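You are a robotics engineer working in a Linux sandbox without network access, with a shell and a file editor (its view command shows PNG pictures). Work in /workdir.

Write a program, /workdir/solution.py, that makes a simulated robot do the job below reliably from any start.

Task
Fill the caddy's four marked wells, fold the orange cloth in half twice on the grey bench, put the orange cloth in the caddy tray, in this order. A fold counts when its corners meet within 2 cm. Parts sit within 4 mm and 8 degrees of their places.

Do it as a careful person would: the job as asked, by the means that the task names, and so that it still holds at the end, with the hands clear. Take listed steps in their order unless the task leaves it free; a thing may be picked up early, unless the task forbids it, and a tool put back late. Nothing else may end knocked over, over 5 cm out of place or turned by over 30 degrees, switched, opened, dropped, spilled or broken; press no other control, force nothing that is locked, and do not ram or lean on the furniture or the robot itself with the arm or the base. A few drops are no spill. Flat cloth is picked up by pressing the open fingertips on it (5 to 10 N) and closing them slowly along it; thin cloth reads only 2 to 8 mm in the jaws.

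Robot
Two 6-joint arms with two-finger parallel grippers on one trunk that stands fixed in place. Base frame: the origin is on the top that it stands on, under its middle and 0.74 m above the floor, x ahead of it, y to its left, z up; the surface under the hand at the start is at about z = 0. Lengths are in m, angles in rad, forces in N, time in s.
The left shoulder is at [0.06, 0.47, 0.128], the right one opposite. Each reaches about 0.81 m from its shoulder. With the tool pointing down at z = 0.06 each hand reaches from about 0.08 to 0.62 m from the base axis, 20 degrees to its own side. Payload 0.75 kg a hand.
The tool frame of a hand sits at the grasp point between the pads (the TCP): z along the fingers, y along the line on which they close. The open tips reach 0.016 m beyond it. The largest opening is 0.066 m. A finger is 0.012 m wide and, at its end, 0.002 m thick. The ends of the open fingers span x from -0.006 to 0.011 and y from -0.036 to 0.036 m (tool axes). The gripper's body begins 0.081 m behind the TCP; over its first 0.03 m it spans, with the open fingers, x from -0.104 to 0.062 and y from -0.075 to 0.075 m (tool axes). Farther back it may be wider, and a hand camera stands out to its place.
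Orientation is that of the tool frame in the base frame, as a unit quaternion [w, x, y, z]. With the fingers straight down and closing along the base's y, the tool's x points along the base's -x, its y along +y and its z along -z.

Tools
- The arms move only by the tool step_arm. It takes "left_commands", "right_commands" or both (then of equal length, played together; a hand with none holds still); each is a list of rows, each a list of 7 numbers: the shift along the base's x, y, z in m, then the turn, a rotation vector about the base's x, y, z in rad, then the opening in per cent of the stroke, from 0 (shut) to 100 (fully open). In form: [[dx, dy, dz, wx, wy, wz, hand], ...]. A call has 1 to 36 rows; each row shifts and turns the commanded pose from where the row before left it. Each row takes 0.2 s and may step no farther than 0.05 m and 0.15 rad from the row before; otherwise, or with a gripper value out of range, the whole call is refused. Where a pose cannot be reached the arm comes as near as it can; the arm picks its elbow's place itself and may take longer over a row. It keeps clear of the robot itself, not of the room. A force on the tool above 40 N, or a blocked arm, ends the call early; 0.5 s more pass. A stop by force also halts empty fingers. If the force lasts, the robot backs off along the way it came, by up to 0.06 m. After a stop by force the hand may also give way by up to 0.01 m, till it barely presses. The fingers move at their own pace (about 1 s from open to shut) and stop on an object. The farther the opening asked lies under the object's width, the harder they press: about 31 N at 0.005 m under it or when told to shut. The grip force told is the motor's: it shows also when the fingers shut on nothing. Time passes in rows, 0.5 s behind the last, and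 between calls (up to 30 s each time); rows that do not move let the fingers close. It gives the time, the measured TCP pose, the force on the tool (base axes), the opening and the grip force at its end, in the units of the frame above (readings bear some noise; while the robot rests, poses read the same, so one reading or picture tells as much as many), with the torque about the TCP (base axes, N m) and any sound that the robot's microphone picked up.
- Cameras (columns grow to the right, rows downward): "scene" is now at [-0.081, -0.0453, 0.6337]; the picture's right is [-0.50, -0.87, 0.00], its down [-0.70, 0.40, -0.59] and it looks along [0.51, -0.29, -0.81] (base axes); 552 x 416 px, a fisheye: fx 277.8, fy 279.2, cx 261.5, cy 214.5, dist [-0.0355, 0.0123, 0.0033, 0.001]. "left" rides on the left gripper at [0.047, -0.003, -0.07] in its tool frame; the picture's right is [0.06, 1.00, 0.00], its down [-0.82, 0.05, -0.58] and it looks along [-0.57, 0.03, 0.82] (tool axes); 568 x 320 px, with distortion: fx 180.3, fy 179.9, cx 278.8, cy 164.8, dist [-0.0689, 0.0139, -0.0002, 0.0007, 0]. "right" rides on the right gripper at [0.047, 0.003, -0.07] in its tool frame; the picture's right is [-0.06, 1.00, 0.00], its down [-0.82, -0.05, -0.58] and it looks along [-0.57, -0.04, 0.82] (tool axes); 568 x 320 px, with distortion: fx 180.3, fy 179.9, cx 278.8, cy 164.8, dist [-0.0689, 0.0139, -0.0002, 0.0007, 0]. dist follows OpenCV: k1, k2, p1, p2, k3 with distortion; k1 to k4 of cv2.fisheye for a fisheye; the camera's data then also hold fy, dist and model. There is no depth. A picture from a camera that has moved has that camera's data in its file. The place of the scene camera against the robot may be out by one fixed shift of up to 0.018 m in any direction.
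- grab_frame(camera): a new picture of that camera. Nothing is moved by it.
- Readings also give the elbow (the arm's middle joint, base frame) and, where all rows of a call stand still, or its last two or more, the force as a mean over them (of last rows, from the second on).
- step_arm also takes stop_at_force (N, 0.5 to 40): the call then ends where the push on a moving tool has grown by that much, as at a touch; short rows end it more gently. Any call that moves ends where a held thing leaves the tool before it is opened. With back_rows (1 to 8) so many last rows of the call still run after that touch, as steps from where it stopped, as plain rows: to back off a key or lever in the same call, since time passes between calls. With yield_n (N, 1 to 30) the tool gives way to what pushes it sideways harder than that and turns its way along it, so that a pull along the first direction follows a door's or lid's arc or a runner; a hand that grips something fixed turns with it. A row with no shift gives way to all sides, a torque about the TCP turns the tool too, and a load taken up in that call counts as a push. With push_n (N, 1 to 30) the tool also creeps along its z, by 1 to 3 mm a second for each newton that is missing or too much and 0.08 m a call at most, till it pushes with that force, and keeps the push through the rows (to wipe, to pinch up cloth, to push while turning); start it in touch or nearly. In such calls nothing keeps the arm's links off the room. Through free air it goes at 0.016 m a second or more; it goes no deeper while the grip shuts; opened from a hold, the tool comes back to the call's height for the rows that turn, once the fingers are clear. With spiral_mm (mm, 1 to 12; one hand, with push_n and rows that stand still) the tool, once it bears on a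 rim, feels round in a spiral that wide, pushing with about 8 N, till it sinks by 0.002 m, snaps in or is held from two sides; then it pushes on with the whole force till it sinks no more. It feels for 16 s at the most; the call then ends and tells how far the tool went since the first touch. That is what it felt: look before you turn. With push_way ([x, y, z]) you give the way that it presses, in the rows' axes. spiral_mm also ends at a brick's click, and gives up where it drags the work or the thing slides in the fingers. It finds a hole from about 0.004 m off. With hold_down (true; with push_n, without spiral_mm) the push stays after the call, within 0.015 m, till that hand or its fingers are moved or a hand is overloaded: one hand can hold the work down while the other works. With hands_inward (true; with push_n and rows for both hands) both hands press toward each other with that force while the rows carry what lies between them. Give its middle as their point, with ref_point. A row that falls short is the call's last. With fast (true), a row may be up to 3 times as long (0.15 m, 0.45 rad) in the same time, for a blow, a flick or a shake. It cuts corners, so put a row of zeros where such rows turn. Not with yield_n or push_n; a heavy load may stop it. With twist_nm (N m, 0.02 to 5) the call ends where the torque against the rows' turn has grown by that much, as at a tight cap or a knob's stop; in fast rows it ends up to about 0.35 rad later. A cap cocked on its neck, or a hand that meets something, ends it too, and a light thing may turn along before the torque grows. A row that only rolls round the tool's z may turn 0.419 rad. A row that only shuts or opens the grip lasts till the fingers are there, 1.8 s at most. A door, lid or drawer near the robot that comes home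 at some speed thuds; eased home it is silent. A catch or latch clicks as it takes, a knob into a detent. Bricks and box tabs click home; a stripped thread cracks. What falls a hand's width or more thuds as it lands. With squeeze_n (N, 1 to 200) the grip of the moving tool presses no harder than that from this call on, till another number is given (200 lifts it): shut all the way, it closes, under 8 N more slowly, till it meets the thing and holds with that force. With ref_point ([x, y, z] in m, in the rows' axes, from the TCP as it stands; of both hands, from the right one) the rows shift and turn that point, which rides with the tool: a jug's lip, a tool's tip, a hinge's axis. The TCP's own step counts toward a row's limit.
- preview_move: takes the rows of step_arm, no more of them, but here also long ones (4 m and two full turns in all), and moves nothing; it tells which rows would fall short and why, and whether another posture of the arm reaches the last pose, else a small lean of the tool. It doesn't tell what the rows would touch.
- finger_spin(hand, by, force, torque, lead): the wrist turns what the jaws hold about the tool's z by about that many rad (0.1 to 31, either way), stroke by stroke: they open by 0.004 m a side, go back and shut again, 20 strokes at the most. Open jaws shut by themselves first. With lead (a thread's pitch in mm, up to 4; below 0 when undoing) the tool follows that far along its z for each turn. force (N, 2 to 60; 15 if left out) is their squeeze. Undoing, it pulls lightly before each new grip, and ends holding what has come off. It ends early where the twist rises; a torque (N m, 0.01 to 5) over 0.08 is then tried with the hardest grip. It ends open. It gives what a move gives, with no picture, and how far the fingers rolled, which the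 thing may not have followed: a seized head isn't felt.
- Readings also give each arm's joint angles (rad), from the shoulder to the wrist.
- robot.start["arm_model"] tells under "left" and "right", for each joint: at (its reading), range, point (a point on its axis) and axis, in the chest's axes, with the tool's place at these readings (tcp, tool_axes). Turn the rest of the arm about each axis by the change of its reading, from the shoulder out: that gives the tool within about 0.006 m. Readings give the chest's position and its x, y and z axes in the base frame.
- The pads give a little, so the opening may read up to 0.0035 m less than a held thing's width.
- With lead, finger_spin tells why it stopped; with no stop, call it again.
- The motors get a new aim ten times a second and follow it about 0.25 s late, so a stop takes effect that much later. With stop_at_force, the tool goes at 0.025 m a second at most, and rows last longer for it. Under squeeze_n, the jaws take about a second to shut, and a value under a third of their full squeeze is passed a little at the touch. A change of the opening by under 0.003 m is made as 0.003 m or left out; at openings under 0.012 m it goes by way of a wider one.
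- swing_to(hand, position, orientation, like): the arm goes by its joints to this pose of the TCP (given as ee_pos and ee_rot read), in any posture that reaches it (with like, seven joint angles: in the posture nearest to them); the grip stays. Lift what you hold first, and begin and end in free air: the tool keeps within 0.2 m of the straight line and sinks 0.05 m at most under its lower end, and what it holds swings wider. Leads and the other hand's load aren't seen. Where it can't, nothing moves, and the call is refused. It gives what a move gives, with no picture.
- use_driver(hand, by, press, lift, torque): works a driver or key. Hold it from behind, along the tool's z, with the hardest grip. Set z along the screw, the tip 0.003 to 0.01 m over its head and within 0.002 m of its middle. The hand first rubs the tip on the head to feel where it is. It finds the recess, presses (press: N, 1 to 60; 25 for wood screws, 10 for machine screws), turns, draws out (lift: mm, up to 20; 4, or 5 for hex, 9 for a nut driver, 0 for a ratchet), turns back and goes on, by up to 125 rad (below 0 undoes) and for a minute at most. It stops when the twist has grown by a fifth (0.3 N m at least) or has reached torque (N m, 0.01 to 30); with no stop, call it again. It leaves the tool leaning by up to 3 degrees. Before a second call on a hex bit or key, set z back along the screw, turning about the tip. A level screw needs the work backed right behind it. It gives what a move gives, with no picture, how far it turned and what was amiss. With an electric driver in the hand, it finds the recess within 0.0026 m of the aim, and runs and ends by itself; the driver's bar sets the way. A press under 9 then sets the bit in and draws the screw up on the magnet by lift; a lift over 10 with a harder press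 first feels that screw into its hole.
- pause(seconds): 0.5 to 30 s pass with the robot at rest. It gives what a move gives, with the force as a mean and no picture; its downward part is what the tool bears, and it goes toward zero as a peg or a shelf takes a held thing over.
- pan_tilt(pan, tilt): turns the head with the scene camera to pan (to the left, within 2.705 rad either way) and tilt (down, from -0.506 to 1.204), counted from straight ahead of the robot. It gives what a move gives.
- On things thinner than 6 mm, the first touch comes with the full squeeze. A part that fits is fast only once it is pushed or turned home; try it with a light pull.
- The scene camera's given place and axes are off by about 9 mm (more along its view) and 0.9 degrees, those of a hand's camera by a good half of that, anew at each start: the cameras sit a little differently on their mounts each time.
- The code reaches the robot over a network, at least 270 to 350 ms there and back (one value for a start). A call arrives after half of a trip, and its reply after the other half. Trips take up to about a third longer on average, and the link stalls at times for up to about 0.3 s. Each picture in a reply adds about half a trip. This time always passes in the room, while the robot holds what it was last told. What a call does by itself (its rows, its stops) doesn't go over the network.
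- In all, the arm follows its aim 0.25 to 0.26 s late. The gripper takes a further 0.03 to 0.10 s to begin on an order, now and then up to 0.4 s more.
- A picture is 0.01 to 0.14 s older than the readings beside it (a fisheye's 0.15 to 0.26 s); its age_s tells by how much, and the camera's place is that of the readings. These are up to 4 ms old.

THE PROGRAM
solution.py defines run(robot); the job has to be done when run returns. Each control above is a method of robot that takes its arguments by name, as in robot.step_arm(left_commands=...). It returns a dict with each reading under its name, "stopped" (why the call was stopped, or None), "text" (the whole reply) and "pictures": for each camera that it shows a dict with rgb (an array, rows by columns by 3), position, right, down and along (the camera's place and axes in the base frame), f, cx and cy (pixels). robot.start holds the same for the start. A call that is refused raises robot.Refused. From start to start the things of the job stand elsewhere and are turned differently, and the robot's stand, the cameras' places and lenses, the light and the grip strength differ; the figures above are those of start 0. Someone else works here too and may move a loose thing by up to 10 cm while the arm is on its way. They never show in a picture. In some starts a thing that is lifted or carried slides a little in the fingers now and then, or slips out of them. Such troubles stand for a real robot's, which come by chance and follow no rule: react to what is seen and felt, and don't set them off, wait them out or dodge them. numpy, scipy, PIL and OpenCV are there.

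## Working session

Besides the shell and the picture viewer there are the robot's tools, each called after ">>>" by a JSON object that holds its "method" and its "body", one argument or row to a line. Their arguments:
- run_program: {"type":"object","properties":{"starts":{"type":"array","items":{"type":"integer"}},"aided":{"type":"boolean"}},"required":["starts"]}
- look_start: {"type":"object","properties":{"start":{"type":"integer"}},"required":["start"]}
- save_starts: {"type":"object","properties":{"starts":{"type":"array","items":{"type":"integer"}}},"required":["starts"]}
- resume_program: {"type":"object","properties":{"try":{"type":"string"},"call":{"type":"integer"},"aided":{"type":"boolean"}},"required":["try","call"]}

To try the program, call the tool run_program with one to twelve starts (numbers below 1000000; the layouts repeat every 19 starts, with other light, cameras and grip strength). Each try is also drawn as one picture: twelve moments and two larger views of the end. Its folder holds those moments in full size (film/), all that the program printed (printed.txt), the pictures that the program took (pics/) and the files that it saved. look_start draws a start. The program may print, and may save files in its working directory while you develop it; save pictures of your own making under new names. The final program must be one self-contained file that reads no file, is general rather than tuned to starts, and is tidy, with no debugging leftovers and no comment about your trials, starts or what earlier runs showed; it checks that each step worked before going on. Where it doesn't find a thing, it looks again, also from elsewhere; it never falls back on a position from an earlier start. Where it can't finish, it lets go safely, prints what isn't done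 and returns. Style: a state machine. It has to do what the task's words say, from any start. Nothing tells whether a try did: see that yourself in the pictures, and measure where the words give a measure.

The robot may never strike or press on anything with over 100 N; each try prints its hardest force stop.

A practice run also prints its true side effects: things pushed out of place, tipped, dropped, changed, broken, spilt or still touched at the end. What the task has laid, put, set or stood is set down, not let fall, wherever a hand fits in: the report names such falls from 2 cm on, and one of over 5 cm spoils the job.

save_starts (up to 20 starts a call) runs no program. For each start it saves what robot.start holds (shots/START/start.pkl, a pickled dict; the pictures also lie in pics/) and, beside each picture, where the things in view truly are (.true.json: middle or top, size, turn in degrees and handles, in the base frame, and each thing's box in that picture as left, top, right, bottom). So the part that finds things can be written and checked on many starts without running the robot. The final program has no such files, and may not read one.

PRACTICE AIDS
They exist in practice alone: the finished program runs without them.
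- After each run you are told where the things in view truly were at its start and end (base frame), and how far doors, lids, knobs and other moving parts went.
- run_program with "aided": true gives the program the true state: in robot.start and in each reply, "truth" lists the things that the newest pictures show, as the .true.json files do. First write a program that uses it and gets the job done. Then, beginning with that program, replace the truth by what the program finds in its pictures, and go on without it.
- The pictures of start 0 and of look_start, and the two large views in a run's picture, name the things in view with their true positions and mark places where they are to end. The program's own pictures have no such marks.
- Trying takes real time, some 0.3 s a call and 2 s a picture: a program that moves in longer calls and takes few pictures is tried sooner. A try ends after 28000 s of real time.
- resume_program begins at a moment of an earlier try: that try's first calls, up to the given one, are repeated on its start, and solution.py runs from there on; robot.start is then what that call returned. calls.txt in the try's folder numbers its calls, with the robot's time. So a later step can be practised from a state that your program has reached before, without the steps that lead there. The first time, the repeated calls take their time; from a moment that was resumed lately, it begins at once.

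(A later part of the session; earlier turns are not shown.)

```bash
cd /workdir; wc -l dev/*.py; cat dev/p9_fold.py
```

```text
    28 dev/e1.py
    33 dev/e2.py
   116 dev/lib0.py
   232 dev/p1_base.py
   349 dev/p2_vision.py
   232 dev/p3_arms.py
    68 dev/p4_parts.py
   202 dev/p5_cloth.py
    46 dev/p7_dbg.py
   440 dev/p8_job.py
   580 dev/p9_fold.py
    30 dev/x_air.py
    53 dev/x_c.py
    42 dev/x_cr.py
    67 dev/x_d.py
    15 dev/x_drop.py
    65 dev/x_edge.py
    54 dev/x_fast.py
    87 dev/x_flip.py
   223 dev/x_fold.py
    36 dev/x_iron.py
    26 dev/x_lay.py
    38 dev/x_lev.py
    61 dev/x_mid.py
    48 dev/x_mid2.py
    48 dev/x_one.py
    42 dev/x_one2.py
    46 dev/x_one3.py
    31 dev/x_p2.py
    63 dev/x_pinch.py
    56 dev/x_rel.py
     9 dev/x_res.py
   112 dev/x_scoop.py
    47 dev/x_two.py
  3625 total
# ---------------------------------------------------------------- the cloth's part of the job

AHEAD, LEFT = way(0.0), way(np.pi / 2)
NEAR, MIDDLE, FAR = 0.15, 0.365, 0.62       # along the lane in which the cloth is worked
# Ways of the fingertips that hold the cloth, as distance from the lane's middle toward the robot and height:
# to hang it up, to lay its lower half down, and to lay all of it down.
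HANG = ((0.175, 0.31), (0.175, 0.29))
TRAIL = ((0.175, 0.27), (0.115, 0.24), (0.025, 0.215), (-0.075, 0.125), (-0.115, 0.11), (-0.075, 0.105))
SPREAD = ((-0.175, 0.31), (-0.175, 0.27), (-0.075, 0.22), (0.06, 0.07))
STOW = ((-0.12, 0.042), (-0.03, 0.04), (0.05, 0.025), (0.05, 0.014))     # the same from the tray's middle
CLOSING = np.linspace(JAWS, 0.0, 9)[1:]     # the openings of a pinch, row by row
CLOTH_TRIES = 24
LAYER = 0.001                               # the cloth's thickness under a fingertip

FLIP = ((0.03, 0.055), (0.0, 0.095), (0.07, 0.105))     # the same from the pinch, to raise half of the strip
# The last of the way, with the fingers' pitch; its slope sets where the crease forms.
LANDING = ((-0.06, 0.065, 0.15), (-0.025, 0.035, 0.3), (0.0, 0.016, PITCH))
GATHER = 0.004                              # how far a pinch draws a corner in
UNROLL = 0.023                              # how far a pinched edge unrolls from the fingertips
ASIDE = (-0.004, 0.003)                     # how far to the left of its place the top layer of each fold is held
VEER = 0.1                                  # how far the strip's stiff spine turns it as it is raised
PIN = 0.12                                  # with the jaws that slanted, only the inner fingertip presses on the cloth
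SPINE_BITE = 0.04                           # the width of the folded cloth that is gathered to carry it

Hold = namedtuple("Hold", "origin along span")      # both hands hold an edge across a track
Lead = namedtuple("Lead", "edge goal facing depth")     # to bring the edge of a folded cloth to a goal, facing a way


class Job(Wells):

    def __init__(self, robot):
        super().__init__(robot)
        self.tilts = {hand: [] for hand in HANDS}
        self.drift = np.zeros(3)        # where the hands find the cloth against where the scene camera has it
        self.lane = None
        self.outline = self.plans = self.lead = self.hold = self.insets = self.targets = None
        self.way_back = None            # the state that lays the held cloth down again after a setback
        self.creases = []               # for each fold made, the way that its crease faces
        self.drags = []                 # from where to where corners have been dragged since the cloth was lifted

    # ------------------------------------------------------------ seeing the cloth

    def see_cloth(self):
        """Takes the cloth's outline from the scene camera, and finds the strip of bench that has most room for it."""
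        view = self.overview()
        self.map_clutter(view, but_cloth=True)
        view.free = ~np.any([part.cover(view, pose, 0.01) for part, pose in self.parts.items()], 0)
        view.origin = view.origin + self.drift
        self.outline = Outline(view, np.array([0.36, 0.12, 0.0]), 0.36, 0.002)
        show(self.outline, self.outline.corners(), name="s")  #D
        self.clutter[:, :2] += self.drift[:2]
        self.correct_caddy()
        obstacles = self.obstacles()
        beside = obstacles[(obstacles[:, 0] > 0.15) & (obstacles[:, 0] < 0.54)]
        ys = np.arange(0.0, 0.17, 0.005)
        room = (np.abs(beside[:, 1] - ys[:, None]) - beside[:, 2]).min(1)
        self.lane = ys[np.argmax(np.minimum(room, 0.2) - 0.01 * ys)]
        log("lane", self.lane, room.max(), self.drift)  #D

    def see_corner(self, hand, corner, reach):
        """The corner as a hand's camera shows it, within reach of where it was expected."""
        outline = Outline(self.arms.look(hand), corner.tip, 0.11, 0.001)
        found = outline.corners(0.035) if corner.score > VAGUE else [
            corner._replace(tip=point) for point in outline.points[outline.seen]]
        found = [c for c in found if np.linalg.norm(c.tip - corner.tip) < reach and c.inward @ corner.inward > 0.7]
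        show(outline, found[:3], [corner.tip], "h")  #D
        if not found:
            raise Setback("the cloth's corner is not where it was")
        return max(found, key=lambda c: c.score - np.linalg.norm(c.tip - corner.tip) / reach)

    def sight(self, plans):
        """Looks at each hand's corner from two heights. How the corner seems to shift tells how the hand truly leans."""
        arms, sighted = self.arms, {}
        self.reach_for({hand: (pinch_at(plan)[0] + 0.1 * plan.axes[:, 2] / plan.axes[2, 2], plan.axes)
                        for hand, plan in plans.items()}, STROKE)
        far = {hand: plan._replace(corner=self.see_corner(hand, plan.corner, 0.05)) for hand, plan in plans.items()}
        heights = {hand: arms.pose[hand][0][2] for hand in plans}
        arms.move({hand: [(pinch_at(plan)[0] + 0.025 * UP, plan.axes)] for hand, plan in far.items()}, 0.025, 1.0)
        for hand, (cost, before, axes) in far.items():
            corner = self.see_corner(hand, before, 0.02)
            slope = (before.tip - corner.tip) / (heights[hand] - arms.pose[hand][0][2])
            across = axes[:, 1] @ turn(outward(hand, corner.tip) * UP)
            if min(before.score, corner.score) > 0.4 and np.linalg.norm(slope) < 0.15:
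                self.tilts[hand].append((across, slope @ axes[:, 1]))
            tilt = self.tilt(hand, corner.tip, axes)
            log("corner", hand, round(before.score, 2), round(corner.score, 2), corner.tip, "off", (1000 * (corner.tip - plans[hand].corner.tip)).round(), "vis %.1f used %.1f" % (np.degrees(slope @ axes[:, 1]), np.degrees(tilt @ axes[:, 1])), "true", near_truth(corner.tip))  #D
            corner = corner._replace(tip=corner.tip - 0.025 * tilt)
            sighted[hand] = Pinch(cost, corner, turn(np.cross(tilt, UP)) @ axes)
        self.drift += 0.5 * np.mean([sighted[hand].corner.tip - plans[hand].corner.tip for hand in plans], 0)
        return sighted

    def tilt(self, hand, point, axes):
        """How a hand truly leans along the line of its jaws, from its sightings; later ones count more."""
        rows = np.array([np.r_[across[:2], slope] for across, slope in self.tilts[hand]]).reshape(-1, 3)
        rows = np.vstack([rows * 0.7 ** np.arange(len(rows))[::-1, None], 0.15 * np.eye(2, 3)])
        across = axes[:, 1] @ turn(outward(hand, point) * UP)
        return np.linalg.lstsq(rows[:, :2], rows[:, 2], rcond=None)[0] @ across[:2] * axes[:, 1]

    def see_targets(self, reach):
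        """Finds the corners of the lower half anew by their edges; tells whether those in full view are square."""
        along, offsets, square = self.aim_fold().along, [], True
        across = left_of(along)
        for hand, side in zip(HANDS, (1, -1)):
            target = self.targets[hand]
            outline = Outline(self.arms.look(hand), target, 0.11, 0.001)
            offsets.append([outline.beyond(target, along, side * across, reach),
                            side * outline.beyond(target, side * across, along, reach)])
            tip = target + offsets[-1] @ np.array([along, across])
            scores = [corner.score for corner in outline.corners(0.035) if np.linalg.norm(corner.tip - tip) < 0.03]
            square &= np.isnan(tip).any() or max(scores, default=0.0) > 0.15
            show(outline, outline.corners(0.035), [target, np.nan_to_num(tip)], "h"); log("EDGES", hand, (1000 * np.array(offsets[-1])).round(), np.round(scores, 2))  #D
        offsets = np.nan_to_num(np.where(np.isnan(offsets), offsets[::-1], offsets))
        self.targets = {hand: self.targets[hand] + offset @ [along, across] for hand, offset in zip(HANDS, offsets)}
        log("LOWER", int(square), [(c, near_truth(c)) for c in self.targets.values()])  #D
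        return square

    # ------------------------------------------------------------ handling the cloth

    def reach_for(self, goals, opening):
        """Takes each hand, its jaws that far open, to a pose over whatever stands between."""
        paths = {}
        for hand, goal in goals.items():
            self.arms.opening[hand] = opening
            poses = route(hand, self.arms.pose[hand], goal, hand_points(STROKE), self.obstacles())
            paths[hand] = poses + poses[-1:] * (4 - len(poses))
        self.arms.move(paths, 0.045)

    def slide(self, paths, force):
        """Presses the fingertips on the cloth at each path's first pose and draws it along through the others."""
        arms = self.arms
        arms.move({hand: [(poses[0][0] + 0.009 * UP, poses[0][1])] for hand, poses in paths.items()}, 0.02, 1.0)
        arms.touch(paths, force)
        arms.move({hand: [(level(point, arms.aim[hand][0][2]), axes) for point, axes in poses[1:]]
                   for hand, poses in paths.items()}, 0.015, 0.0, push_n=force, push_way=[0, 0, -1])
        arms.aim.update({hand: arms.pose[hand] for hand in paths})
        arms.shift({hand: 0.08 * UP for hand in paths}, 0.03)

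    def open_out(self, outs, opening):
        """Opens fingers that rest on the cloth. The inner fingertip stays and pins all layers, the outer one moves out."""
        arms, turns = self.arms, {}
        T("pressed"); log("  tips", [arms.point(h, TIP) for h in HANDS], [round(arms.pose[h][1][2, 1] * np.sign(arms.pose[h][1][:, 1] @ o), 3) for h, o in outs.items()])  #D
        ramp = np.r_[0.0, 0.0, np.linspace(0.012, opening, 8)]
        for hand, out in outs.items():
            jaws = arms.pose[hand][1][:, 1]
            lack = np.clip(PIN - jaws[2] * np.sign(jaws @ out), -0.1, 0.1)
            turns[hand] = np.outer(np.arange(len(ramp)) == 0, lack * np.cross(out, UP))
        arms.press({hand: np.maximum(ramp, arms.opening[hand]) for hand in outs}, 5, turns=turns,
                   shifts={hand: np.outer(np.diff(ramp, prepend=0.0) / 2, out) for hand, out in outs.items()})
        T("opened"); log("  tips", [arms.point(h, TIP) for h in HANDS], [round(arms.pose[h][1][2, 1] * np.sign(arms.pose[h][1][:, 1] @ o), 3) for h, o in outs.items()])  #D

    def iron(self, hold):
        """Strokes the kinks that the pinches have left out over the cloth's edge, and presses that edge flat."""
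        arms, (middle, out, span) = self.arms, hold
        poses = abreast(middle - 0.022 * out, out, span + 0.016, -PIN)
        arms.opening.update({hand: 0.004 for hand in HANDS})
        arms.move({hand: [(tcp + height * UP, axes) for height in (0.05, 0.05, 0.05, 0.012)]
                   for hand, (tcp, axes) in poses.items()}, 0.02, 1.0)
        arms.touch(HANDS, 5)
        self.open_out({hand: out for hand in HANDS}, 0.048)
        arms.press({hand: [arms.opening[hand]] * 4 for hand in HANDS}, 5,
                   turns={hand: np.outer([1, 1, 0, 0], 0.11 * np.cross(UP, out)) for hand in HANDS})
        T("tamped")  #D
        arms.shift({hand: 0.06 * UP for hand in HANDS}, 0.03)
        T("ironed"); [snap(arms.look(h), "w") for h in HANDS if V.get("snap")]  #D

    def pinch(self, poses, sweeps, layers):
        """Gathers an edge of so many layers. The inner fingertip pins it, and the outer one sweeps in along the bench."""
        arms = self.arms
        goals = {hand: tcp + 0.007 * UP for hand, (tcp, _) in poses.items()}
        arms.opening.update({hand: JAWS for hand in poses})
        arms.move({hand: [(goals[hand], axes)] for hand, (_, axes) in poses.items()}, 0.01, 1.0)
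        arms.settle(goals, np.zeros(3), np.array([0.003, 0.003, 0.006]))
        arms.touch(poses, 7)
        arms.level_jaws(poses, 7)
        for hand in poses: log("touch", hand, (1000 * (arms.pose[hand][0] - poses[hand][0]) @ poses[hand][1]).round(1))  #D
        dips = np.diff(LAYER * layers / np.maximum(np.r_[JAWS, CLOSING - 0.008], 0.014))
        for _ in range(4):
            rest = CLOSING < max(0.004, min(map(arms.gap, poses)) - 0.003)
            try:
                arms.press({hand: CLOSING[rest] for hand in poses}, 7,
                           shifts={hand: JAWS / 2 / len(CLOSING) * sweep for hand, sweep in sweeps.items()},
                           turns={hand: np.outer(dips[rest], np.cross(sweep, UP)) for hand, sweep in sweeps.items()})
                break
            except Setback:
                pass
        arms.grip({hand: 0.0 for hand in poses}, 2)
        for hand in poses: log("closed", hand, (1000 * (arms.pose[hand][0] - poses[hand][0]) @ poses[hand][1]).round(1), arms.gap(hand))  #D

    def pinch_edge(self, layers):
        """Pinches both ends of the planned edge and peels it off the bench; gives the pinches and their spots."""
        arms, plans = self.arms, self.sight(self.plans)
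        T("before")  #D
        self.pinch({hand: pinch_at(plan) for hand, plan in plans.items()},
                   {hand: sweep_of(plan) for hand, plan in plans.items()}, layers)
        spots = {hand: level(arms.point(hand, TIP)) for hand in HANDS}
        self.insets = {hand: (spots[hand] - plan.corner.tip) @ facing(plan.axes) - GATHER for hand, plan in plans.items()}
        arms.shift({hand: 0.035 * UP + 0.02 * sweep_of(plan) for hand, plan in plans.items()}, 0.015)
        T("peeled"); log("PINCH", round(1000 * np.linalg.norm(spots["left"] - spots["right"])), self.insets, [round(p.corner.score, 2) for p in plans.values()])  #D
        try:
            self.check_hold(HANDS)
        except Setback:
            arms.shift({hand: -0.016 * UP - 0.03 * sweep_of(plan) for hand, plan in plans.items()}, 0.01)
            self.let_go({hand: -sweep_of(plan) for hand, plan in plans.items()})
            raise
        return plans, spots["left"], spots["right"]

    def check_hold(self, hands):
        for hand in hands: log("HOLD", hand, self.arms.gap(hand), self.arms.squeeze(hand), near_truth(self.arms.point(hand, TIP)))  #D
        if not all(self.arms.gap(hand) > 0.0006 and self.arms.squeeze(hand) > 2.5 for hand in hands):
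            raise Setback("the cloth is not in the fingers")

    def check_bare(self, corner):
        """Looks whether a layer has stayed behind where the strip's open corner lay."""
        view, along = self.arms.look("left"), self.hold.along
< truncated lines 251-354 >
....tries["lift"] += 1
        self.drags = []
        plans, left, right = self.pinch_edge(1)
        span, most = np.linalg.norm(left - right), SIDE - sum(self.insets.values()) - 0.003
        score = min(plan.corner.score for plan in plans.values())
        ripples = 0.0 if score <= VAGUE or span < most - 0.06 else 0.03 if score > 0.3 else 0.012
        self.hold = Hold(level([MIDDLE, self.lane]), -AHEAD, min(span + ripples, most))
        self.way_back = self.spread_cloth
        place = (left + right) / 2 + 0.06 * sweep_of(plans["left"])
        self.carry_edge(self.hold, [(np.clip(MIDDLE - place[0], -0.12, 0.12), 0.18)], 0.025)
        whole = ripples and span + ripples > most - 0.004 * self.tries["lift"]
        flat = self.outline.area > (0.95 - 0.04 * self.tries["lift"]) * SIDE ** 2
        return self.lay_half if whole and flat else self.spread_cloth

    def spread_cloth(self):
        """Lays all of the hanging cloth down again."""
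        origin, along, span = hold = self.hold
        self.carry_edge(hold, [((self.arms.point("left", TIP) - origin) @ along, 0.2), SPREAD[0]], 0.035, rest=6)
        self.carry_edge(hold, SPREAD[1:], 0.02)
        self.lay_edge(Hold(origin + 0.135 * along, along, span), LANDING[1:])
        return self.survey_cloth

    # ------------------------------------------------------------ folding

    def guess_targets(self, along, width):
        """Expects the corners of the lower half that far apart, half a side from the fingertips along a direction."""
        middle = level(np.mean([self.arms.point(hand, TIP) for hand in HANDS], 0)) + SIDE / 2 * along
        self.targets = {hand: middle + side * width / 2 * left_of(along) for hand, side in zip(HANDS, (1, -1))}

    def lay_half(self):
        """Lays the hanging cloth's lower half on the bench, and looks whether its corners have come to lie flat."""
        self.carry_edge(self.hold, HANG, 0.035, rest=6)
        self.check_hold(HANDS)
        T("hang")  #D
        self.carry_edge(self.hold, TRAIL, 0.02)
        T("short"); log("  tips", [self.arms.point(h, TIP) for h in HANDS])  #D
        self.check_hold(HANDS)
        self.guess_targets(self.hold.along, SIDE)
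        return self.close_fold if self.see_targets(0.06) or self.tries["lift"] > 2 else self.spread_cloth

    def aim_fold(self):
        """The hold at whose origin the fingertips have to let go for the held corners to meet the lower ones.

        The strip may trail askew from the hands; these then have to arrive as their own mirror image."""
        (origin, along, span), (left, right) = self.hold, self.targets.values()
        if self.creases:
            along = way(np.clip(2 * bearing((left + right) / 2 - origin) - bearing(along), -0.27, 0.27))
        else:
            along = unit(np.cross(right - left, UP))
        across = left_of(along)
        by_left = left - (self.insets["left"] + span / 2) * across
        by_right = right + (self.insets["right"] + span / 2) * across
        middle = by_left if self.creases else (by_left + by_right) / 2
        log("AIM", (1000 * middle).round(), round(np.degrees(bearing(along))))  #D
        return Hold(middle + ASIDE[len(self.creases)] * across - UNROLL * along, along, span)

    def close_fold(self):
        """Lays the held corners on those of the lower half, which is watched on the way, as it may slide."""
        for station, reach in zip(LANDING, (0.045, 0.03)):
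            self.carry_edge(self.aim_fold(), [station], 0.012, trust=1.0)
            T("high"); log("  tips", [self.arms.point(h, TIP) for h in HANDS])  #D
            self.check_hold(HANDS)
            self.see_targets(reach)
        hold = self.aim_fold()
        self.creases.append(-hold.along)
        self.lay_edge(hold, LANDING[-1:])
        T("FOLD%d" % len(self.creases)); [snap(self.arms.look(h), "w") for h in HANDS]  #D
        if V.get("stop") == len(self.creases): return None  #D
        return self.survey_cloth

    def lift_strip(self):
        """Takes the strip up by both corners of its near end, with both layers."""
        end = self.lead.edge
        along, poses = -end.out, abreast(end.middle, -end.out, END_SPAN)
        self.plans = {hand: Pinch(0.0, corner, poses[hand][1]) for hand, corner in zip(HANDS, (end.left, end.right))}
        plans, left, right = self.pinch_edge(2)
        self.hold, self.way_back = Hold((left + right) / 2, along, np.linalg.norm(left - right)), self.lay_strip
        self.carry_edge(self.hold, [(0.035, 0.045)], 0.02)
        T("up")  #D
        self.check_hold(HANDS)
        self.check_bare(plans["left"].corner)
        return self.raise_strip

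    def lay_strip(self):
        """Takes the strip's end back down."""
        origin, along, span = self.hold
        self.lay_edge(Hold(origin - 0.01 * along, -along, span), [(-0.04, 0.05), (0.0, 0.016)])
        return self.survey_cloth

    def raise_strip(self):
        """Draws the strip toward the robot, raises its held half, and looks for its other end."""
        origin, along, span = self.hold
        self.hold = Hold(origin + (NEAR - origin[0]) * along, along, span)
        self.carry_edge(self.hold, FLIP, 0.02)
        T("over"); log("  tips", [self.arms.point(h, TIP) for h in HANDS])  #D
        self.guess_targets(turn(VEER * UP) @ along, SIDE / 2 + 0.005)
        self.see_targets(0.05)
        return self.close_fold

    # ------------------------------------------------------------ moving the folded cloth

    def course(self):
        """The places of the folded cloth's middle and the ways that its leading edge faces, from here to the goal."""
        edge, goal, facing_there, depth = self.lead
        angle, shares = np.clip(wrap(bearing(facing_there) - bearing(edge.out)), -1.9, 1.9), np.linspace(0, 1, 7)
        begin, end = edge.middle - depth / 2 * edge.out, goal - depth / 2 * facing_there
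        log("TURN", round(np.degrees(angle)), begin, end)  #D
        self.creases = [turn(angle * UP) @ crease for crease in self.creases]
        return begin + np.outer(shares ** 1.5, end - begin), np.array([turn(s * angle * UP) @ edge.out for s in shares])

    def press_path(self, hand, spots, outs):
        """The cost and poses of the best way for a hand to press on these spots, its jaws along these directions."""
        obstacles, options = self.obstacles(), []
        for flip, lean in product((np.pi / 2, -np.pi / 2), (0.0, 0.3, -0.3, 0.55, -0.55)):
            poses, costs = [], []
            for spot, out in zip(spots, outs):
                axes = tool_axes(bearing(out) + flip, lean)
                axes = turn(np.cross(self.tilt(hand, spot, axes), UP)) @ axes
                leant = within_reach(hand, spot - axes @ TIP, axes, 0.575)[1]
                poses.append((spot - leant @ TIP, leant))
                costs.append(min(room_cost(hand, *poses[-1], obstacles), 20) + 10 * np.linalg.norm(turn_between(axes, leant)))
            wraps = np.abs(np.diff([spin_of(hand, pose) for pose in poses])).max() > 3
            options.append((max(costs) + np.mean(costs) + 2 * lean ** 2 + 50 * wraps, poses))
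        return min(options, key=first)

    def shove(self, paths, opening, force):
        self.reach_for({hand: (poses[0][0] + 0.06 * UP, poses[0][1]) for hand, poses in paths.items()}, opening)
        self.slide(paths, force)

    def turn_strip(self):
        """Presses on the strip near both ends, and slides and turns it as a whole, keeping it taut."""
        (spots, outs), options = self.course(), []
        ends = np.linspace(0.092, 0.096, len(outs))[:, None] * outs
        for side in (1, -1):
            left, right = self.press_path("left", spots + side * ends, outs), self.press_path("right", spots - side * ends, outs)
            crossed = (side * outs[:, 1]).min() < -0.45 or not all(map(apart, left[1], right[1]))
            options.append((left[0] + right[0] + 50 * crossed, {"left": left[1], "right": right[1]}))
        log("  costs", [round(o[0], 1) for o in options])  #D
        self.shove(min(options, key=first)[1], 0.004, 6)
        return self.survey_cloth

    def turn_square(self):
        """Presses the open fingers on the middle of the folded cloth, and slides and turns it as a whole."""
        spots, outs = self.course()
        cost, poses, hand = min(((*self.press_path(hand, spots, outs), hand) for hand in HANDS), key=first)
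        log("  cost", hand, round(cost, 1))  #D
        self.shove({hand: poses}, STROKE, 8)
        return self.survey_cloth

    def spine_pose(self, point, out):
        """The right hand's pose with the fingertips at a point and the jaws about along a direction, clear of the parts."""
        obstacles, options = self.obstacles(), []
        for skew, lean in product((0.0, 0.2, 0.4), (0.0, 0.15, 0.3, 0.45, 0.6)):
            axes = tool_axes(bearing(out) + np.pi / 2 + skew, lean)
            axes = within_reach("right", point - axes @ TIP, axes, 0.57)[1]
            cost = min(room_cost("right", point - axes @ TIP, axes, obstacles[obstacles[:, 3] > 0.03]), 20)
            options.append((cost + 2 * lean ** 2 + 10 * skew ** 2 + 100 * axes[2, 1] ** 2, axes))
        cost, axes = min(options, key=first)
        log("  spine", round(cost, 1), round(np.degrees(lean_of(axes))), round(np.degrees(axes[2, 1])))  #D
        return point - axes @ TIP, axes

    def take_square(self):
        """Pinches the folded cloth by the middle of its spine. A thick roll in the jaws is the upper half alone."""
        arms, hand, edge = self.arms, "right", self.lead.edge
        bite = SPINE_BITE + 0.012 * min(self.tries["spine"], 1)
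        self.tries["spine"] += 1
        tcp, axes = self.spine_pose(edge.middle, edge.out)
        self.reach_for({hand: (tcp + 0.08 * axes[:, 2] / axes[2, 2], axes)}, STROKE)
        outline = Outline(arms.look(hand), edge.middle, 0.16, 0.001)
        show(outline, outline.corners(), [edge.middle], "h")  #D
        offsets = outline.points[outline.seen] - edge.middle
        spine = offsets[(np.abs(np.cross(edge.out, offsets)[:, 2]) < 0.03) & (np.abs(offsets @ edge.out) < 0.05)]
        if len(spine) < 10:
            raise Setback("the folded cloth is not where it was")
        spot = edge.middle + (np.median(spine @ edge.out) + JAWS / 2 - bite) * edge.out
        axes = turn(np.cross(self.tilt(hand, spot, axes), UP)) @ axes
        T("before")  #D
        self.pinch({hand: (spot - axes @ TIP, axes)}, {hand: -edge.out}, 4)
        arms.shift({hand: 0.03 * UP}, 0.015)
        T("pinched"); snap(arms.look(hand), "w")  #D
        self.check_hold([hand])
        if arms.gap(hand) > 0.0065 and self.tries["spine"] < 3:
            raise Setback("the lower half of the cloth has stayed behind")
        return self.stow_cloth

    def stow_cloth(self):
        """Draws the cloth over the tray's wall and sets it down beyond the middle, so that its tail comes in too."""
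        arms, hand, pull = self.arms, "right", self.lead.facing
        tray = level(self.caddy.at(Caddy.TRAY))
        log("CARRY", tray, pull)  #D
        for distance, height in STOW:
            arms.move({hand: [self.spine_pose(tray + distance * pull + height * UP, pull)]}, 0.012, 1.0)
            T("carry")  #D
        arms.work_jaws({hand: [0.01, 0.018, 0.026]}, {hand: np.tile(0.004 * pull, (3, 1))})
        arms.shift({hand: 0.12 * UP}, 0.03)
        T("STOWED")  #D
        return self.check_tray

    def check_tray(self):
        """From above, a cloth that lies in the tray has the caddy all round it. Any other is slid farther in."""
        arms, hand, tray = self.arms, "right", level(self.caddy.at(Caddy.TRAY))
        self.tries["tray"] += 1
        self.reach_for({hand: (tray + 0.17 * UP - 0.07 * AHEAD, tool_axes(0.0))}, STROKE)
        view = arms.look(hand)
        view.free &= ~np.any([part.cover(view, pose, 0.012) for part, pose in self.parts.items()], 0)
        outline = Outline(view, tray, 0.2, 0.001)
        snap(view, "w")  #D
        plan = outline.plan
        teal = plan.lay(view, view.mask("teal")) * plan.fill(self.caddy.outline(margin=0.04)) > 0.5
        rim = np.float32(hull(plan.points[teal] if teal.sum() > 2000 else self.caddy.outline()))
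        outside = outline.points[[cv2.pointPolygonTest(rim, point[:2], True) < -0.002 for point in outline.points]]
        log("TRAY", len(outside), outline.seen.mean().round(2), round(outline.area / SIDE ** 2, 2), outline.middle - tray, truth("caddy tray"), truth() and truth()["centre"]); T("END")  #D
        self.stowed = len(outside) < 4 and np.linalg.norm(outline.middle - tray) < 0.05
        if np.linalg.norm(outline.middle - tray) > 0.1:
            self.tries["tray"] = 0
            return self.survey_cloth
        if self.stowed or self.tries["tray"] > 3:
            return self.survey
        inward = unit(outline.middle - outside.mean(0)) if len(outside) else unit(tray - outline.middle)
        spots = [outline.middle + distance * inward + 0.006 * UP for distance in (0.01, 0.03)]
        self.shove({hand: [self.spine_pose(spot, self.lead.facing) for spot in spots]}, 0.02, 4)
        return self.check_tray

    # ------------------------------------------------------------ setbacks

    def free_cloth(self):
        """Lays down whatever of the cloth is still held, and lets go."""
        arms, way_back, self.way_back = self.arms, self.way_back, None
        if way_back:
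            return way_back
        shut = [hand for hand in HANDS if arms.opening[hand] == 0]
        if shut:
            arms.move({hand: [(level(arms.pose[hand][0], 0.04), arms.pose[hand][1])] for hand in shut}, 0.02)
            arms.grip({hand: 0.03 for hand in shut}, 3)
        arms.shift({hand: 0.06 * UP for hand in HANDS}, 0.03)
        return self.check_tray if self.tries["tray"] else self.survey_cloth

    def report(self):
        """Prints what is left undone."""
        undone = [f"the {part.name} is not in its well" for part in PARTS if part not in self.seated]
        undone += ["the cloth is not folded twice"] * (len(self.creases) < 2)
        undone += ["the cloth is not in the tray"] * (not self.stowed)
        print("Not done: " + "; ".join(undone) if undone else "Done.")

    def run(self, state=None):
        state = state or self.survey
        began = time.time()  #D
        while state and self.tries["setback"] < SETBACKS + 5:
            if time.time() - began > V.get("cap", 2300) and state == self.survey_cloth: break  #D
            log("== STATE", state.__name__, self.arms.reply["t"], self.move and self.move.part.name)  #D
            try:
                state = state()
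            except (Setback, self.arms.robot.Refused) as setback:
                log("SETBACK", setback)  #D
                self.tries["setback"] += 1
                state = self.free_cloth if self.tries["cloth"] and self.held is None else self.recover
        T("LAST")  #D
        self.report()


def run(robot):
    robot = Spy(robot)  #D
    Job(robot).run()
```

```bash
cd /workdir; cat dev/p3_arms.py; cat dev/p7_dbg.py; cat dev/build.sh
```

```text
# ---------------------------------------------------------------- the robot

class Setback(Exception):
    """A step did not go as planned."""


class Arms:
    """Moves the soft arms to absolute poses, closing the loop on their readings, and takes pictures."""

    def __init__(self, robot):
        self.robot, self.reply = robot, robot.start
        self.pose, self.opening, self.mount, self.offsets = {}, {}, {}, {}
        self.take(robot.start)
        self.aim = dict(self.pose)
        for hand in HANDS:
            tcp, axes = self.pose[hand]
            view = View(robot.start["pictures"][hand])
            self.opening[hand] = STROKE if self.gap(hand) > 0.05 else 0.0
            self.mount[hand] = ((view.origin - tcp) @ axes, view.axes @ axes)
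            self.offsets[hand] = [finger_offset(view, tcp, axes, self.gap(hand))]

    def take(self, reply):
        self.reply = reply
        for hand in HANDS:
            w, x, y, z = reply[hand + "_ee_rot"]
            self.pose[hand] = (np.array(reply[hand + "_ee_pos"], float), Rotation.from_quat([x, y, z, w]).as_matrix())

    def gap(self, hand):
        return self.reply[hand + "_finger_gap"]

    def squeeze(self, hand):
        return self.reply[hand + "_finger_force"]

    def point(self, hand, local):
        tcp, axes = self.pose[hand]
        return tcp + axes @ local

    def play(self, rows, **options):
        """Plays rows of (shift, turn, opening in m); a stop that was not asked for is a setback."""
        for begin in range(0, len(next(iter(rows.values()))), 36):
            commands = {hand + "_commands": [[*map(float, row[:6]), float(np.clip(100 * row[6] / STROKE, 0, 100))]
                                             for row in rows[hand][begin:begin + 36]] for hand in rows}
            self.take(self.robot.step_arm(**commands, **options))
            if self.reply["stopped"]:
                log("STOP", self.reply["stopped"])  #D
                self.aim.update({hand: self.pose[hand] for hand in rows})
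                if "spiral_mm" in options:
                    return
                raise Setback(self.reply["stopped"])

    def move(self, paths, step=0.04, trust=0.5, rest=0, **options):
        """Runs each hand through its list of poses. The share trust of the present lag is taken to last."""
        rows = {hand: [] for hand in paths}
        for hand in paths:
            (aim, axes), (tcp, read) = self.aim[hand], self.pose[hand]
            self.aim[hand] = (aim + trust * (tcp - aim), turn(trust * turn_between(axes, read)) @ axes)
        for goals in zip(*paths.values()):
            goals = [within_reach(hand, *goal) for hand, goal in zip(paths, goals)]
            legs = {hand: np.r_[goal - self.aim[hand][0], turn_between(self.aim[hand][1], axes)]
                    for hand, (goal, axes) in zip(paths, goals)}
            count = 1 + int(max(max(np.linalg.norm(leg[:3]) / step, np.linalg.norm(leg[3:]) / 0.14)
                                for leg in legs.values()))
            for hand, goal in zip(paths, goals):
                rows[hand] += [np.r_[legs[hand] / count, self.opening[hand]]] * count
                self.aim[hand] = goal
        for hand in paths:
            rows[hand] += [np.r_[np.zeros(6), self.opening[hand]]] * rest
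        self.play(rows, **options)
        for hand in paths: log("   move", hand, self.aim[hand][0], "lag", (1000 * (self.pose[hand][0] - self.aim[hand][0])).round(1), np.degrees(turn_between(self.aim[hand][1], self.pose[hand][1])).round(1), "F", self.reply[hand + "_wrist_force"], self.gap(hand), self.squeeze(hand))  #D
        if any(np.linalg.norm(self.aim[hand][0] - self.pose[hand][0]) > 0.05 for hand in paths):
            log(self.reply["text"])  #D
            self.aim.update({hand: self.pose[hand] for hand in paths})
            raise Setback("the arm fell short of its aim")

    def shift(self, shifts, step=0.04, **options):
        """Shifts the command of each hand by so much, whatever its lag."""
        self.move({hand: [(self.aim[hand][0] + by, self.aim[hand][1])] for hand, by in shifts.items()},
                  step=step, trust=0.0, **options)

    def jacobian(self, hand):
        """The shift and turn of the tool (rows) for a turn of each joint (columns)."""
        (tcp, axes), elbow = self.pose[hand], np.array(self.reply[hand + "_elbow"])
        wrist = tcp - WRIST_TO_TCP * axes[:, 2]
        fore, across = unit(wrist - elbow), way(outward(hand, wrist) + np.pi / 2)
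        joints = ((UP, SHOULDER[hand]), (across, SHOULDER[hand]), (across, elbow),
                  (fore, wrist), (unit(np.cross(fore, axes[:, 2])), wrist), (axes[:, 2], wrist))
        return np.array([np.r_[np.cross(axis, tcp - point), axis] for axis, point in joints]).T

    def run_up(self, hand, by):
        """Poses to the command shifted by so much, with each joint arriving the way it turns when the tool sinks."""
        jacobian, (aim, axes) = self.jacobian(hand), self.aim[hand]
        sides = np.sign(np.linalg.lstsq(jacobian, np.r_[-UP, 0, 0, 0], rcond=None)[0] + [0.2, 9, 0, 0.1, 0, 0.1])
        back = -jacobian @ (sides * SLACK)
        return [(aim + by + back[:3], turn(back[3:]) @ axes)] * 2 + [(aim + by, axes)]

    def settle(self, goals, local, tolerance, tries=3, run_up=False):
        """Nudges the hands until the point local (tool axes) of each reads at its goal.

        A run-up takes the play out of the joints, so that the hand can go on straight down from there."""
        for attempt in range(tries):
            misses = {hand: goal - self.point(hand, local) for hand, goal in goals.items()}
            log("   settle", [(1000 * m).round(1) for m in misses.values()])  #D
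            if all(np.linalg.norm(miss / tolerance) < 1 for miss in misses.values()) and (attempt or not run_up):
                return
            misses = {hand: miss * min(1, 0.02 / np.linalg.norm(miss)) for hand, miss in misses.items()}
            if run_up:
                self.move({hand: self.run_up(hand, miss) for hand, miss in misses.items()}, 0.014, 0.0)
            else:
                self.shift(misses, 0.008)

    def grip(self, openings, rows=1):
        """Changes the openings over so many rows."""
        self.work_jaws({hand: np.linspace(self.opening[hand], goal, rows + 1)[1:] for hand, goal in openings.items()})

    def work_jaws(self, ramps, shifts=None, turns=None, **options):
        """Takes the jaws of each hand through a series of openings, with a shift and a turn of the fingertips for each."""
        rows = {hand: np.c_[np.zeros((len(ramp) + 1, 6)), [*ramp, ramp[-1]]] for hand, ramp in ramps.items()}
        for hand, series in rows.items():
            aim, axes = self.aim[hand]
            series[:-1, 3:6] = turns[hand] if turns else 0.0
            series[:-1, :3] = np.cross(axes @ TIP, series[:-1, 3:6]) + (shifts[hand] if shifts else 0.0)
            self.aim[hand] = (aim + series[:, :3].sum(0), turn(series[:, 3:6].sum(0)) @ axes)
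            self.opening[hand] = ramps[hand][-1]
        self.play(rows, **options)
        for hand in ramps: log("   grip", hand, self.gap(hand), self.squeeze(hand), self.pose[hand][0], self.reply[hand + "_wrist_force"])  #D

    def touch(self, hands, force):
        """Lets the hands sink until they press down with that force."""
        for _ in range(12):
            before = {hand: self.pose[hand][0][2] for hand in hands}
            self.press({hand: [self.opening[hand]] * 3 for hand in hands}, force)
            if all(before[hand] - self.pose[hand][0][2] < 0.003 for hand in hands):
                return
        raise Setback("the hand found nothing to rest on")

    def press(self, ramps, force, **options):
        """Works the jaws while the hands keep pressing down."""
        try:
            self.work_jaws(ramps, push_n=force, push_way=[0, 0, -1], **options)
        finally:
            for hand in ramps:
                self.aim[hand] = (self.pose[hand][0] - (0 if self.reply["stopped"] else 0.008) * UP, self.aim[hand][1])

    def level_jaws(self, hands, force):
        """Rocks each hand both ways on its open fingertips, and leaves it where it stands lowest: on both of them."""
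        pivots = {hand: unit(np.cross(self.aim[hand][1][:, 1], UP)) for hand in hands}
        ramps, heights = {hand: [self.opening[hand]] * 3 for hand in hands}, []
        for angle in (-ROCK, 2 * ROCK):
            self.press(ramps, force, turns={hand: np.outer([0.5, 0.5, 0], angle * pivots[hand]) for hand in hands})
            heights.append({hand: self.point(hand, TIP)[2] for hand in hands})
        misses = {hand: np.clip((heights[0][hand] - heights[1][hand]) / self.opening[hand], -ROCK, ROCK) for hand in hands}
        self.press(ramps, force, turns={hand: np.outer([0.5, 0.5, 0], (misses[hand] - ROCK) * pivots[hand]) for hand in hands})
        for hand in hands: log("level", hand, [round(1000 * h[hand], 1) for h in heights], round(1000 * self.point(hand, TIP)[2], 1), "miss %.3f y_z %.3f" % (misses[hand], self.pose[hand][1][2, 1]))  #D

    def look(self, camera):
        """A picture; that of a hand has its mounting error taken out and the fingers marked."""
        view = View(self.robot.grab_frame(camera=camera)["pictures"][camera])
        if camera in HANDS:
            place, facing = self.mount[camera]
            axes = Rotation.from_matrix(view.axes.T @ facing).as_matrix()
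            tcp, offsets = view.origin - axes @ place, self.offsets[camera]
            self.pose[camera] = (tcp, axes)
            if len(offsets) < 3 and self.gap(camera) > STROKE - 0.001:
                offsets.append(finger_offset(view, tcp, axes, self.gap(camera)))
                log("offsets", offsets)  #D
            view.origin = view.origin - axes @ max(offsets, key=lambda offset: offset[1])[0]
            view.free = ~finger_cover(view, tcp, axes, self.gap(camera))
        return view

    def unwind(self, hand, pose):
        """Swings an arm whose wrist has gone over through its straight posture to a pose, in the posture of the start."""
        if self.reply[hand + "_joint angles"][5] < 0:
            log("UNWIND", hand)  #D
            with suppress(Setback):
                self.move({hand: [(level(self.pose[hand][0], pose[0][2]), self.pose[hand][1])]})
            x, y, z, w = Rotation.from_matrix(pose[1]).as_quat()
            self.take(self.robot.swing_to(hand=hand, position=list(pose[0]), orientation=[w, x, y, z],
                                          like=list(self.robot.start[hand + "_joint angles"])))
            self.aim[hand] = self.pose[hand]

    def head(self, pan, tilt):
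        self.take(self.robot.pan_tilt(pan=pan, tilt=tilt))


# ---------------------------------------------------------------- room for the hands

def hand_points(gap):
    """Points on the outside of a gripper with its camera (tool axes)."""
    sections = [(0.016, -0.002, 0.008, 0.002), (0.002, -0.008, 0.013, 0.007), (-0.012, -0.012, 0.016, 0.011),
                (-0.026, -0.016, 0.019, 0.016), (-0.04, -0.02, 0.023, 0.021), (-0.053, -0.024, 0.03, 0.034),
                (-0.07, -0.024, 0.03, 0.04)]
    fingers = [[x, side * (gap / 2 + y), z] for z, back, front, thick in sections
               for x in (back, front) for y in (0, thick) for side in (-1, 1)]
    body = [[x, y, -0.085] for x in np.linspace(-0.104, 0.062, 8) for y in np.linspace(-0.075, 0.075, 7)
            if x > -0.05 or abs(y) < 0.03]
    camera = [[x, y, z] for x, z in ((0.035, -0.06), (0.05, -0.062), (0.066, -0.08)) for y in (-0.022, 0, 0.022)]
    return np.array(fingers + body + camera)


def clearance(points, obstacles):
    """Least distance of points from the bench's back wall and from obstacles, rows of (x, y, radius, top)."""
    beside = np.linalg.norm(points[:, None, :2] - obstacles[:, :2], axis=2) - obstacles[:, 2]
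    above = points[:, 2:] - obstacles[:, 3]
    apart = np.where((beside > 0) & (above > 0), np.hypot(beside, above), np.maximum(beside, above))
    return min(apart.min(), WALL_X - points[:, 0].max())


def apart(left, right, margin=0.025):
    """Whether the two grippers keep clear of each other in these poses."""
    a, b = (tcp + hand_points(STROKE) @ axes.T for tcp, axes in (left, right))
    return np.linalg.norm(a[:, None] - b, axis=2).min() > margin


def spin_of(hand, pose):
    """How far the hand is turned from having its camera on the shoulder's side."""
    return wrap(bearing(np.cross(pose[1][:, 1], UP)) - outward(hand, pose[0]))


def route(hand, start, goal, points, obstacles, margin=0.025):
    """Poses up, across and down that keep points (tool axes) clear of the obstacles and the wrist within its roll."""
    stops, spins = [start, goal], (spin_of(hand, start), spin_of(hand, goal))
    if abs(spins[0] - spins[1]) > 1.5:
        middle = (start[0] + goal[0]) / 2
        stops.insert(1, (middle, tool_axes(outward(hand, middle) + np.mean(spins), 0.2, outward(hand, middle))))
    sweep = np.vstack([a[0] + t * (b[0] - a[0]) + points @ (turn(t * turn_between(a[1], b[1])) @ a[1]).T
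                       for a, b in zip(stops, stops[1:]) for t in np.linspace(0, 1, 14)])
    lift = max(0.0, margin - sweep[:, 2].min())
    for obstacle in obstacles[obstacles[:, 3] < TALL]:
        near = np.linalg.norm(sweep[:, :2] - obstacle[:2], axis=1) < obstacle[2] + margin
        lift = max(lift, obstacle[3] + margin - sweep[near, 2].min(initial=1.0))
    return [(point + lift * UP, axes) for point, axes in stops] + [goal]

import time, pickle  #D
np.set_printoptions(precision=4, suppress=True, linewidth=220)  #D
DBG = dict(n=0, file=None, truth=None, count=0)  #D
def log(*a):  #D
    DBG["file"] = DBG["file"] or open("log.txt", "w")  #D
    print(f"#{DBG['n']}", *a, file=DBG["file"], flush=True)  #D
def draw(view, pixels, save=False, colour=(0, 255, 255), k=2):  #D
    if not hasattr(view, "im"): view.im = cv2.resize(np.uint8(np.clip(view.rgb * 170, 0, 255))[..., ::-1].copy(), None, fx=k, fy=k, interpolation=cv2.INTER_CUBIC)  #D
    for p in np.clip(pixels, -999, 999): cv2.circle(view.im, (int((p[0] + .5) * k), int((p[1] + .5) * k)), 1, colour, -1)  #D
    cv2.imwrite(f"d{DBG['n']:04d}.jpg", view.im)  #D
def keep(name, image): cv2.imwrite(f"{name}{DBG['n']:04d}.jpg", image)  #D
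class Spy:  #D
    def __init__(s, robot): s.r, s.start, s.Refused, s.f = robot, robot.start, robot.Refused, open("data.pkl", "wb"); DBG["truth"] = robot.start.get("truth"); s.fix()  #D
    def fix(s):  #D
        if "left" not in (s.start.get("pictures") or {}) or "right" not in s.start["pictures"] or "left_ee_pos" not in s.start:  #D
            s.start = dict(s.pause(seconds=0.5)); s.start["pictures"] = {h: s.grab_frame(camera=h)["pictures"][h] for h in HANDS}  #D
    def __getattr__(s, name):  #D
        def call(**k):  #D
            r = getattr(s.r, name)(**k); DBG["n"] += 1  #D
            if r.get("truth"): DBG["truth"] = r["truth"]  #D
            q = {a: v for a, v in r.items() if a != "pictures"}; q["pictures"] = {c: {a: v for a, v in p.items() if a != "rgb"} for c, p in (r.get("pictures") or {}).items()}  #D
            pickle.dump(dict(n=DBG["n"], name=name, k=k, r=q), s.f); s.f.flush()  #D
            return r  #D
        return call  #D
def truth(name="orange cloth"): return next((t for t in DBG["truth"] or [] if t["name"] == name), None)  #D
def show(outline, corners=(), marks=(), name="c"):  #D
    plan = outline.plan; k = 420 / plan.size; im = cv2.resize(np.uint8(np.clip(plan.lay(outline.view, outline.view.rgb) * 170, 0, 255))[..., ::-1].transpose(1, 0, 2)[::-1, ::-1].copy(), None, fx=k, fy=k, interpolation=cv2.INTER_CUBIC)  #D
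    px = lambda p: tuple(int(v) for v in (plan.size - 0.5 - plan.cells(p)[::-1]) * k)  #D
    for i, c in enumerate(corners):  #D
        cv2.line(im, px(c.tip), px(c.tip - 0.015 * c.inward), (255, 0, 0), 1); cv2.putText(im, f"{c.score:.2f}"[1:], px(c.tip - 0.02 * c.inward), 0, 0.4, (255, 0, 0), 1)  #D
    for m in marks: cv2.circle(im, px(m), 4, (0, 0, 255), 1)  #D
    t = truth()  #D
    if t:  #D
        for i, c in enumerate(t["own_corners"]): cv2.putText(im, str(i), tuple(np.add(px(np.array(c)), (-4, 4))), 0, 0.4, (0, 110, 0), 1)  #D
        log("TRUTH", t["lies_open"], np.array(t["own_corners"]).ravel())  #D
    keep(name, im)  #D
def snap(view, name): keep(name, cv2.cvtColor(np.uint8(np.clip(view.rgb * 170, 0, 255)), cv2.COLOR_RGB2BGR))  #D
def T(tag):  #D
    t = truth()  #D
    if t:  #D
        c = np.array(t["own_corners"]); d = np.linalg.norm(c[:, None] - c, axis=2) * 1000  #D
        log("T", tag, t["lies_open"], t["top_z"], " ".join(str(np.round(1000 * p).astype(int)) for p in c), "meet", sorted(int(d[i, j]) for i in range(4) for j in range(i) if d[i, j] < 70))  #D
def near_truth(p):  #D
    t = truth()  #D
    if t:  #D
        c = np.array(t["own_corners"]) - p; i = np.linalg.norm(c, axis=1).argmin(); return int(i), np.round(1000 * c[i]).astype(int)  #D
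#!/bin/bash
# build.sh [final]
cd /workdir
if [ "$1" = final ]; then for f in dev/p[1-9]_*.py; do case $f in *dbg*) continue;; esac; grep -v '  #D$' $f; [ $f != dev/p8_job.py ] && echo; done > solution.py
else for f in dev/p[1-9]_*.py $1; do cat $f; echo; done > solution.py; fi
python -c "import solution" && wc -l solution.py
```

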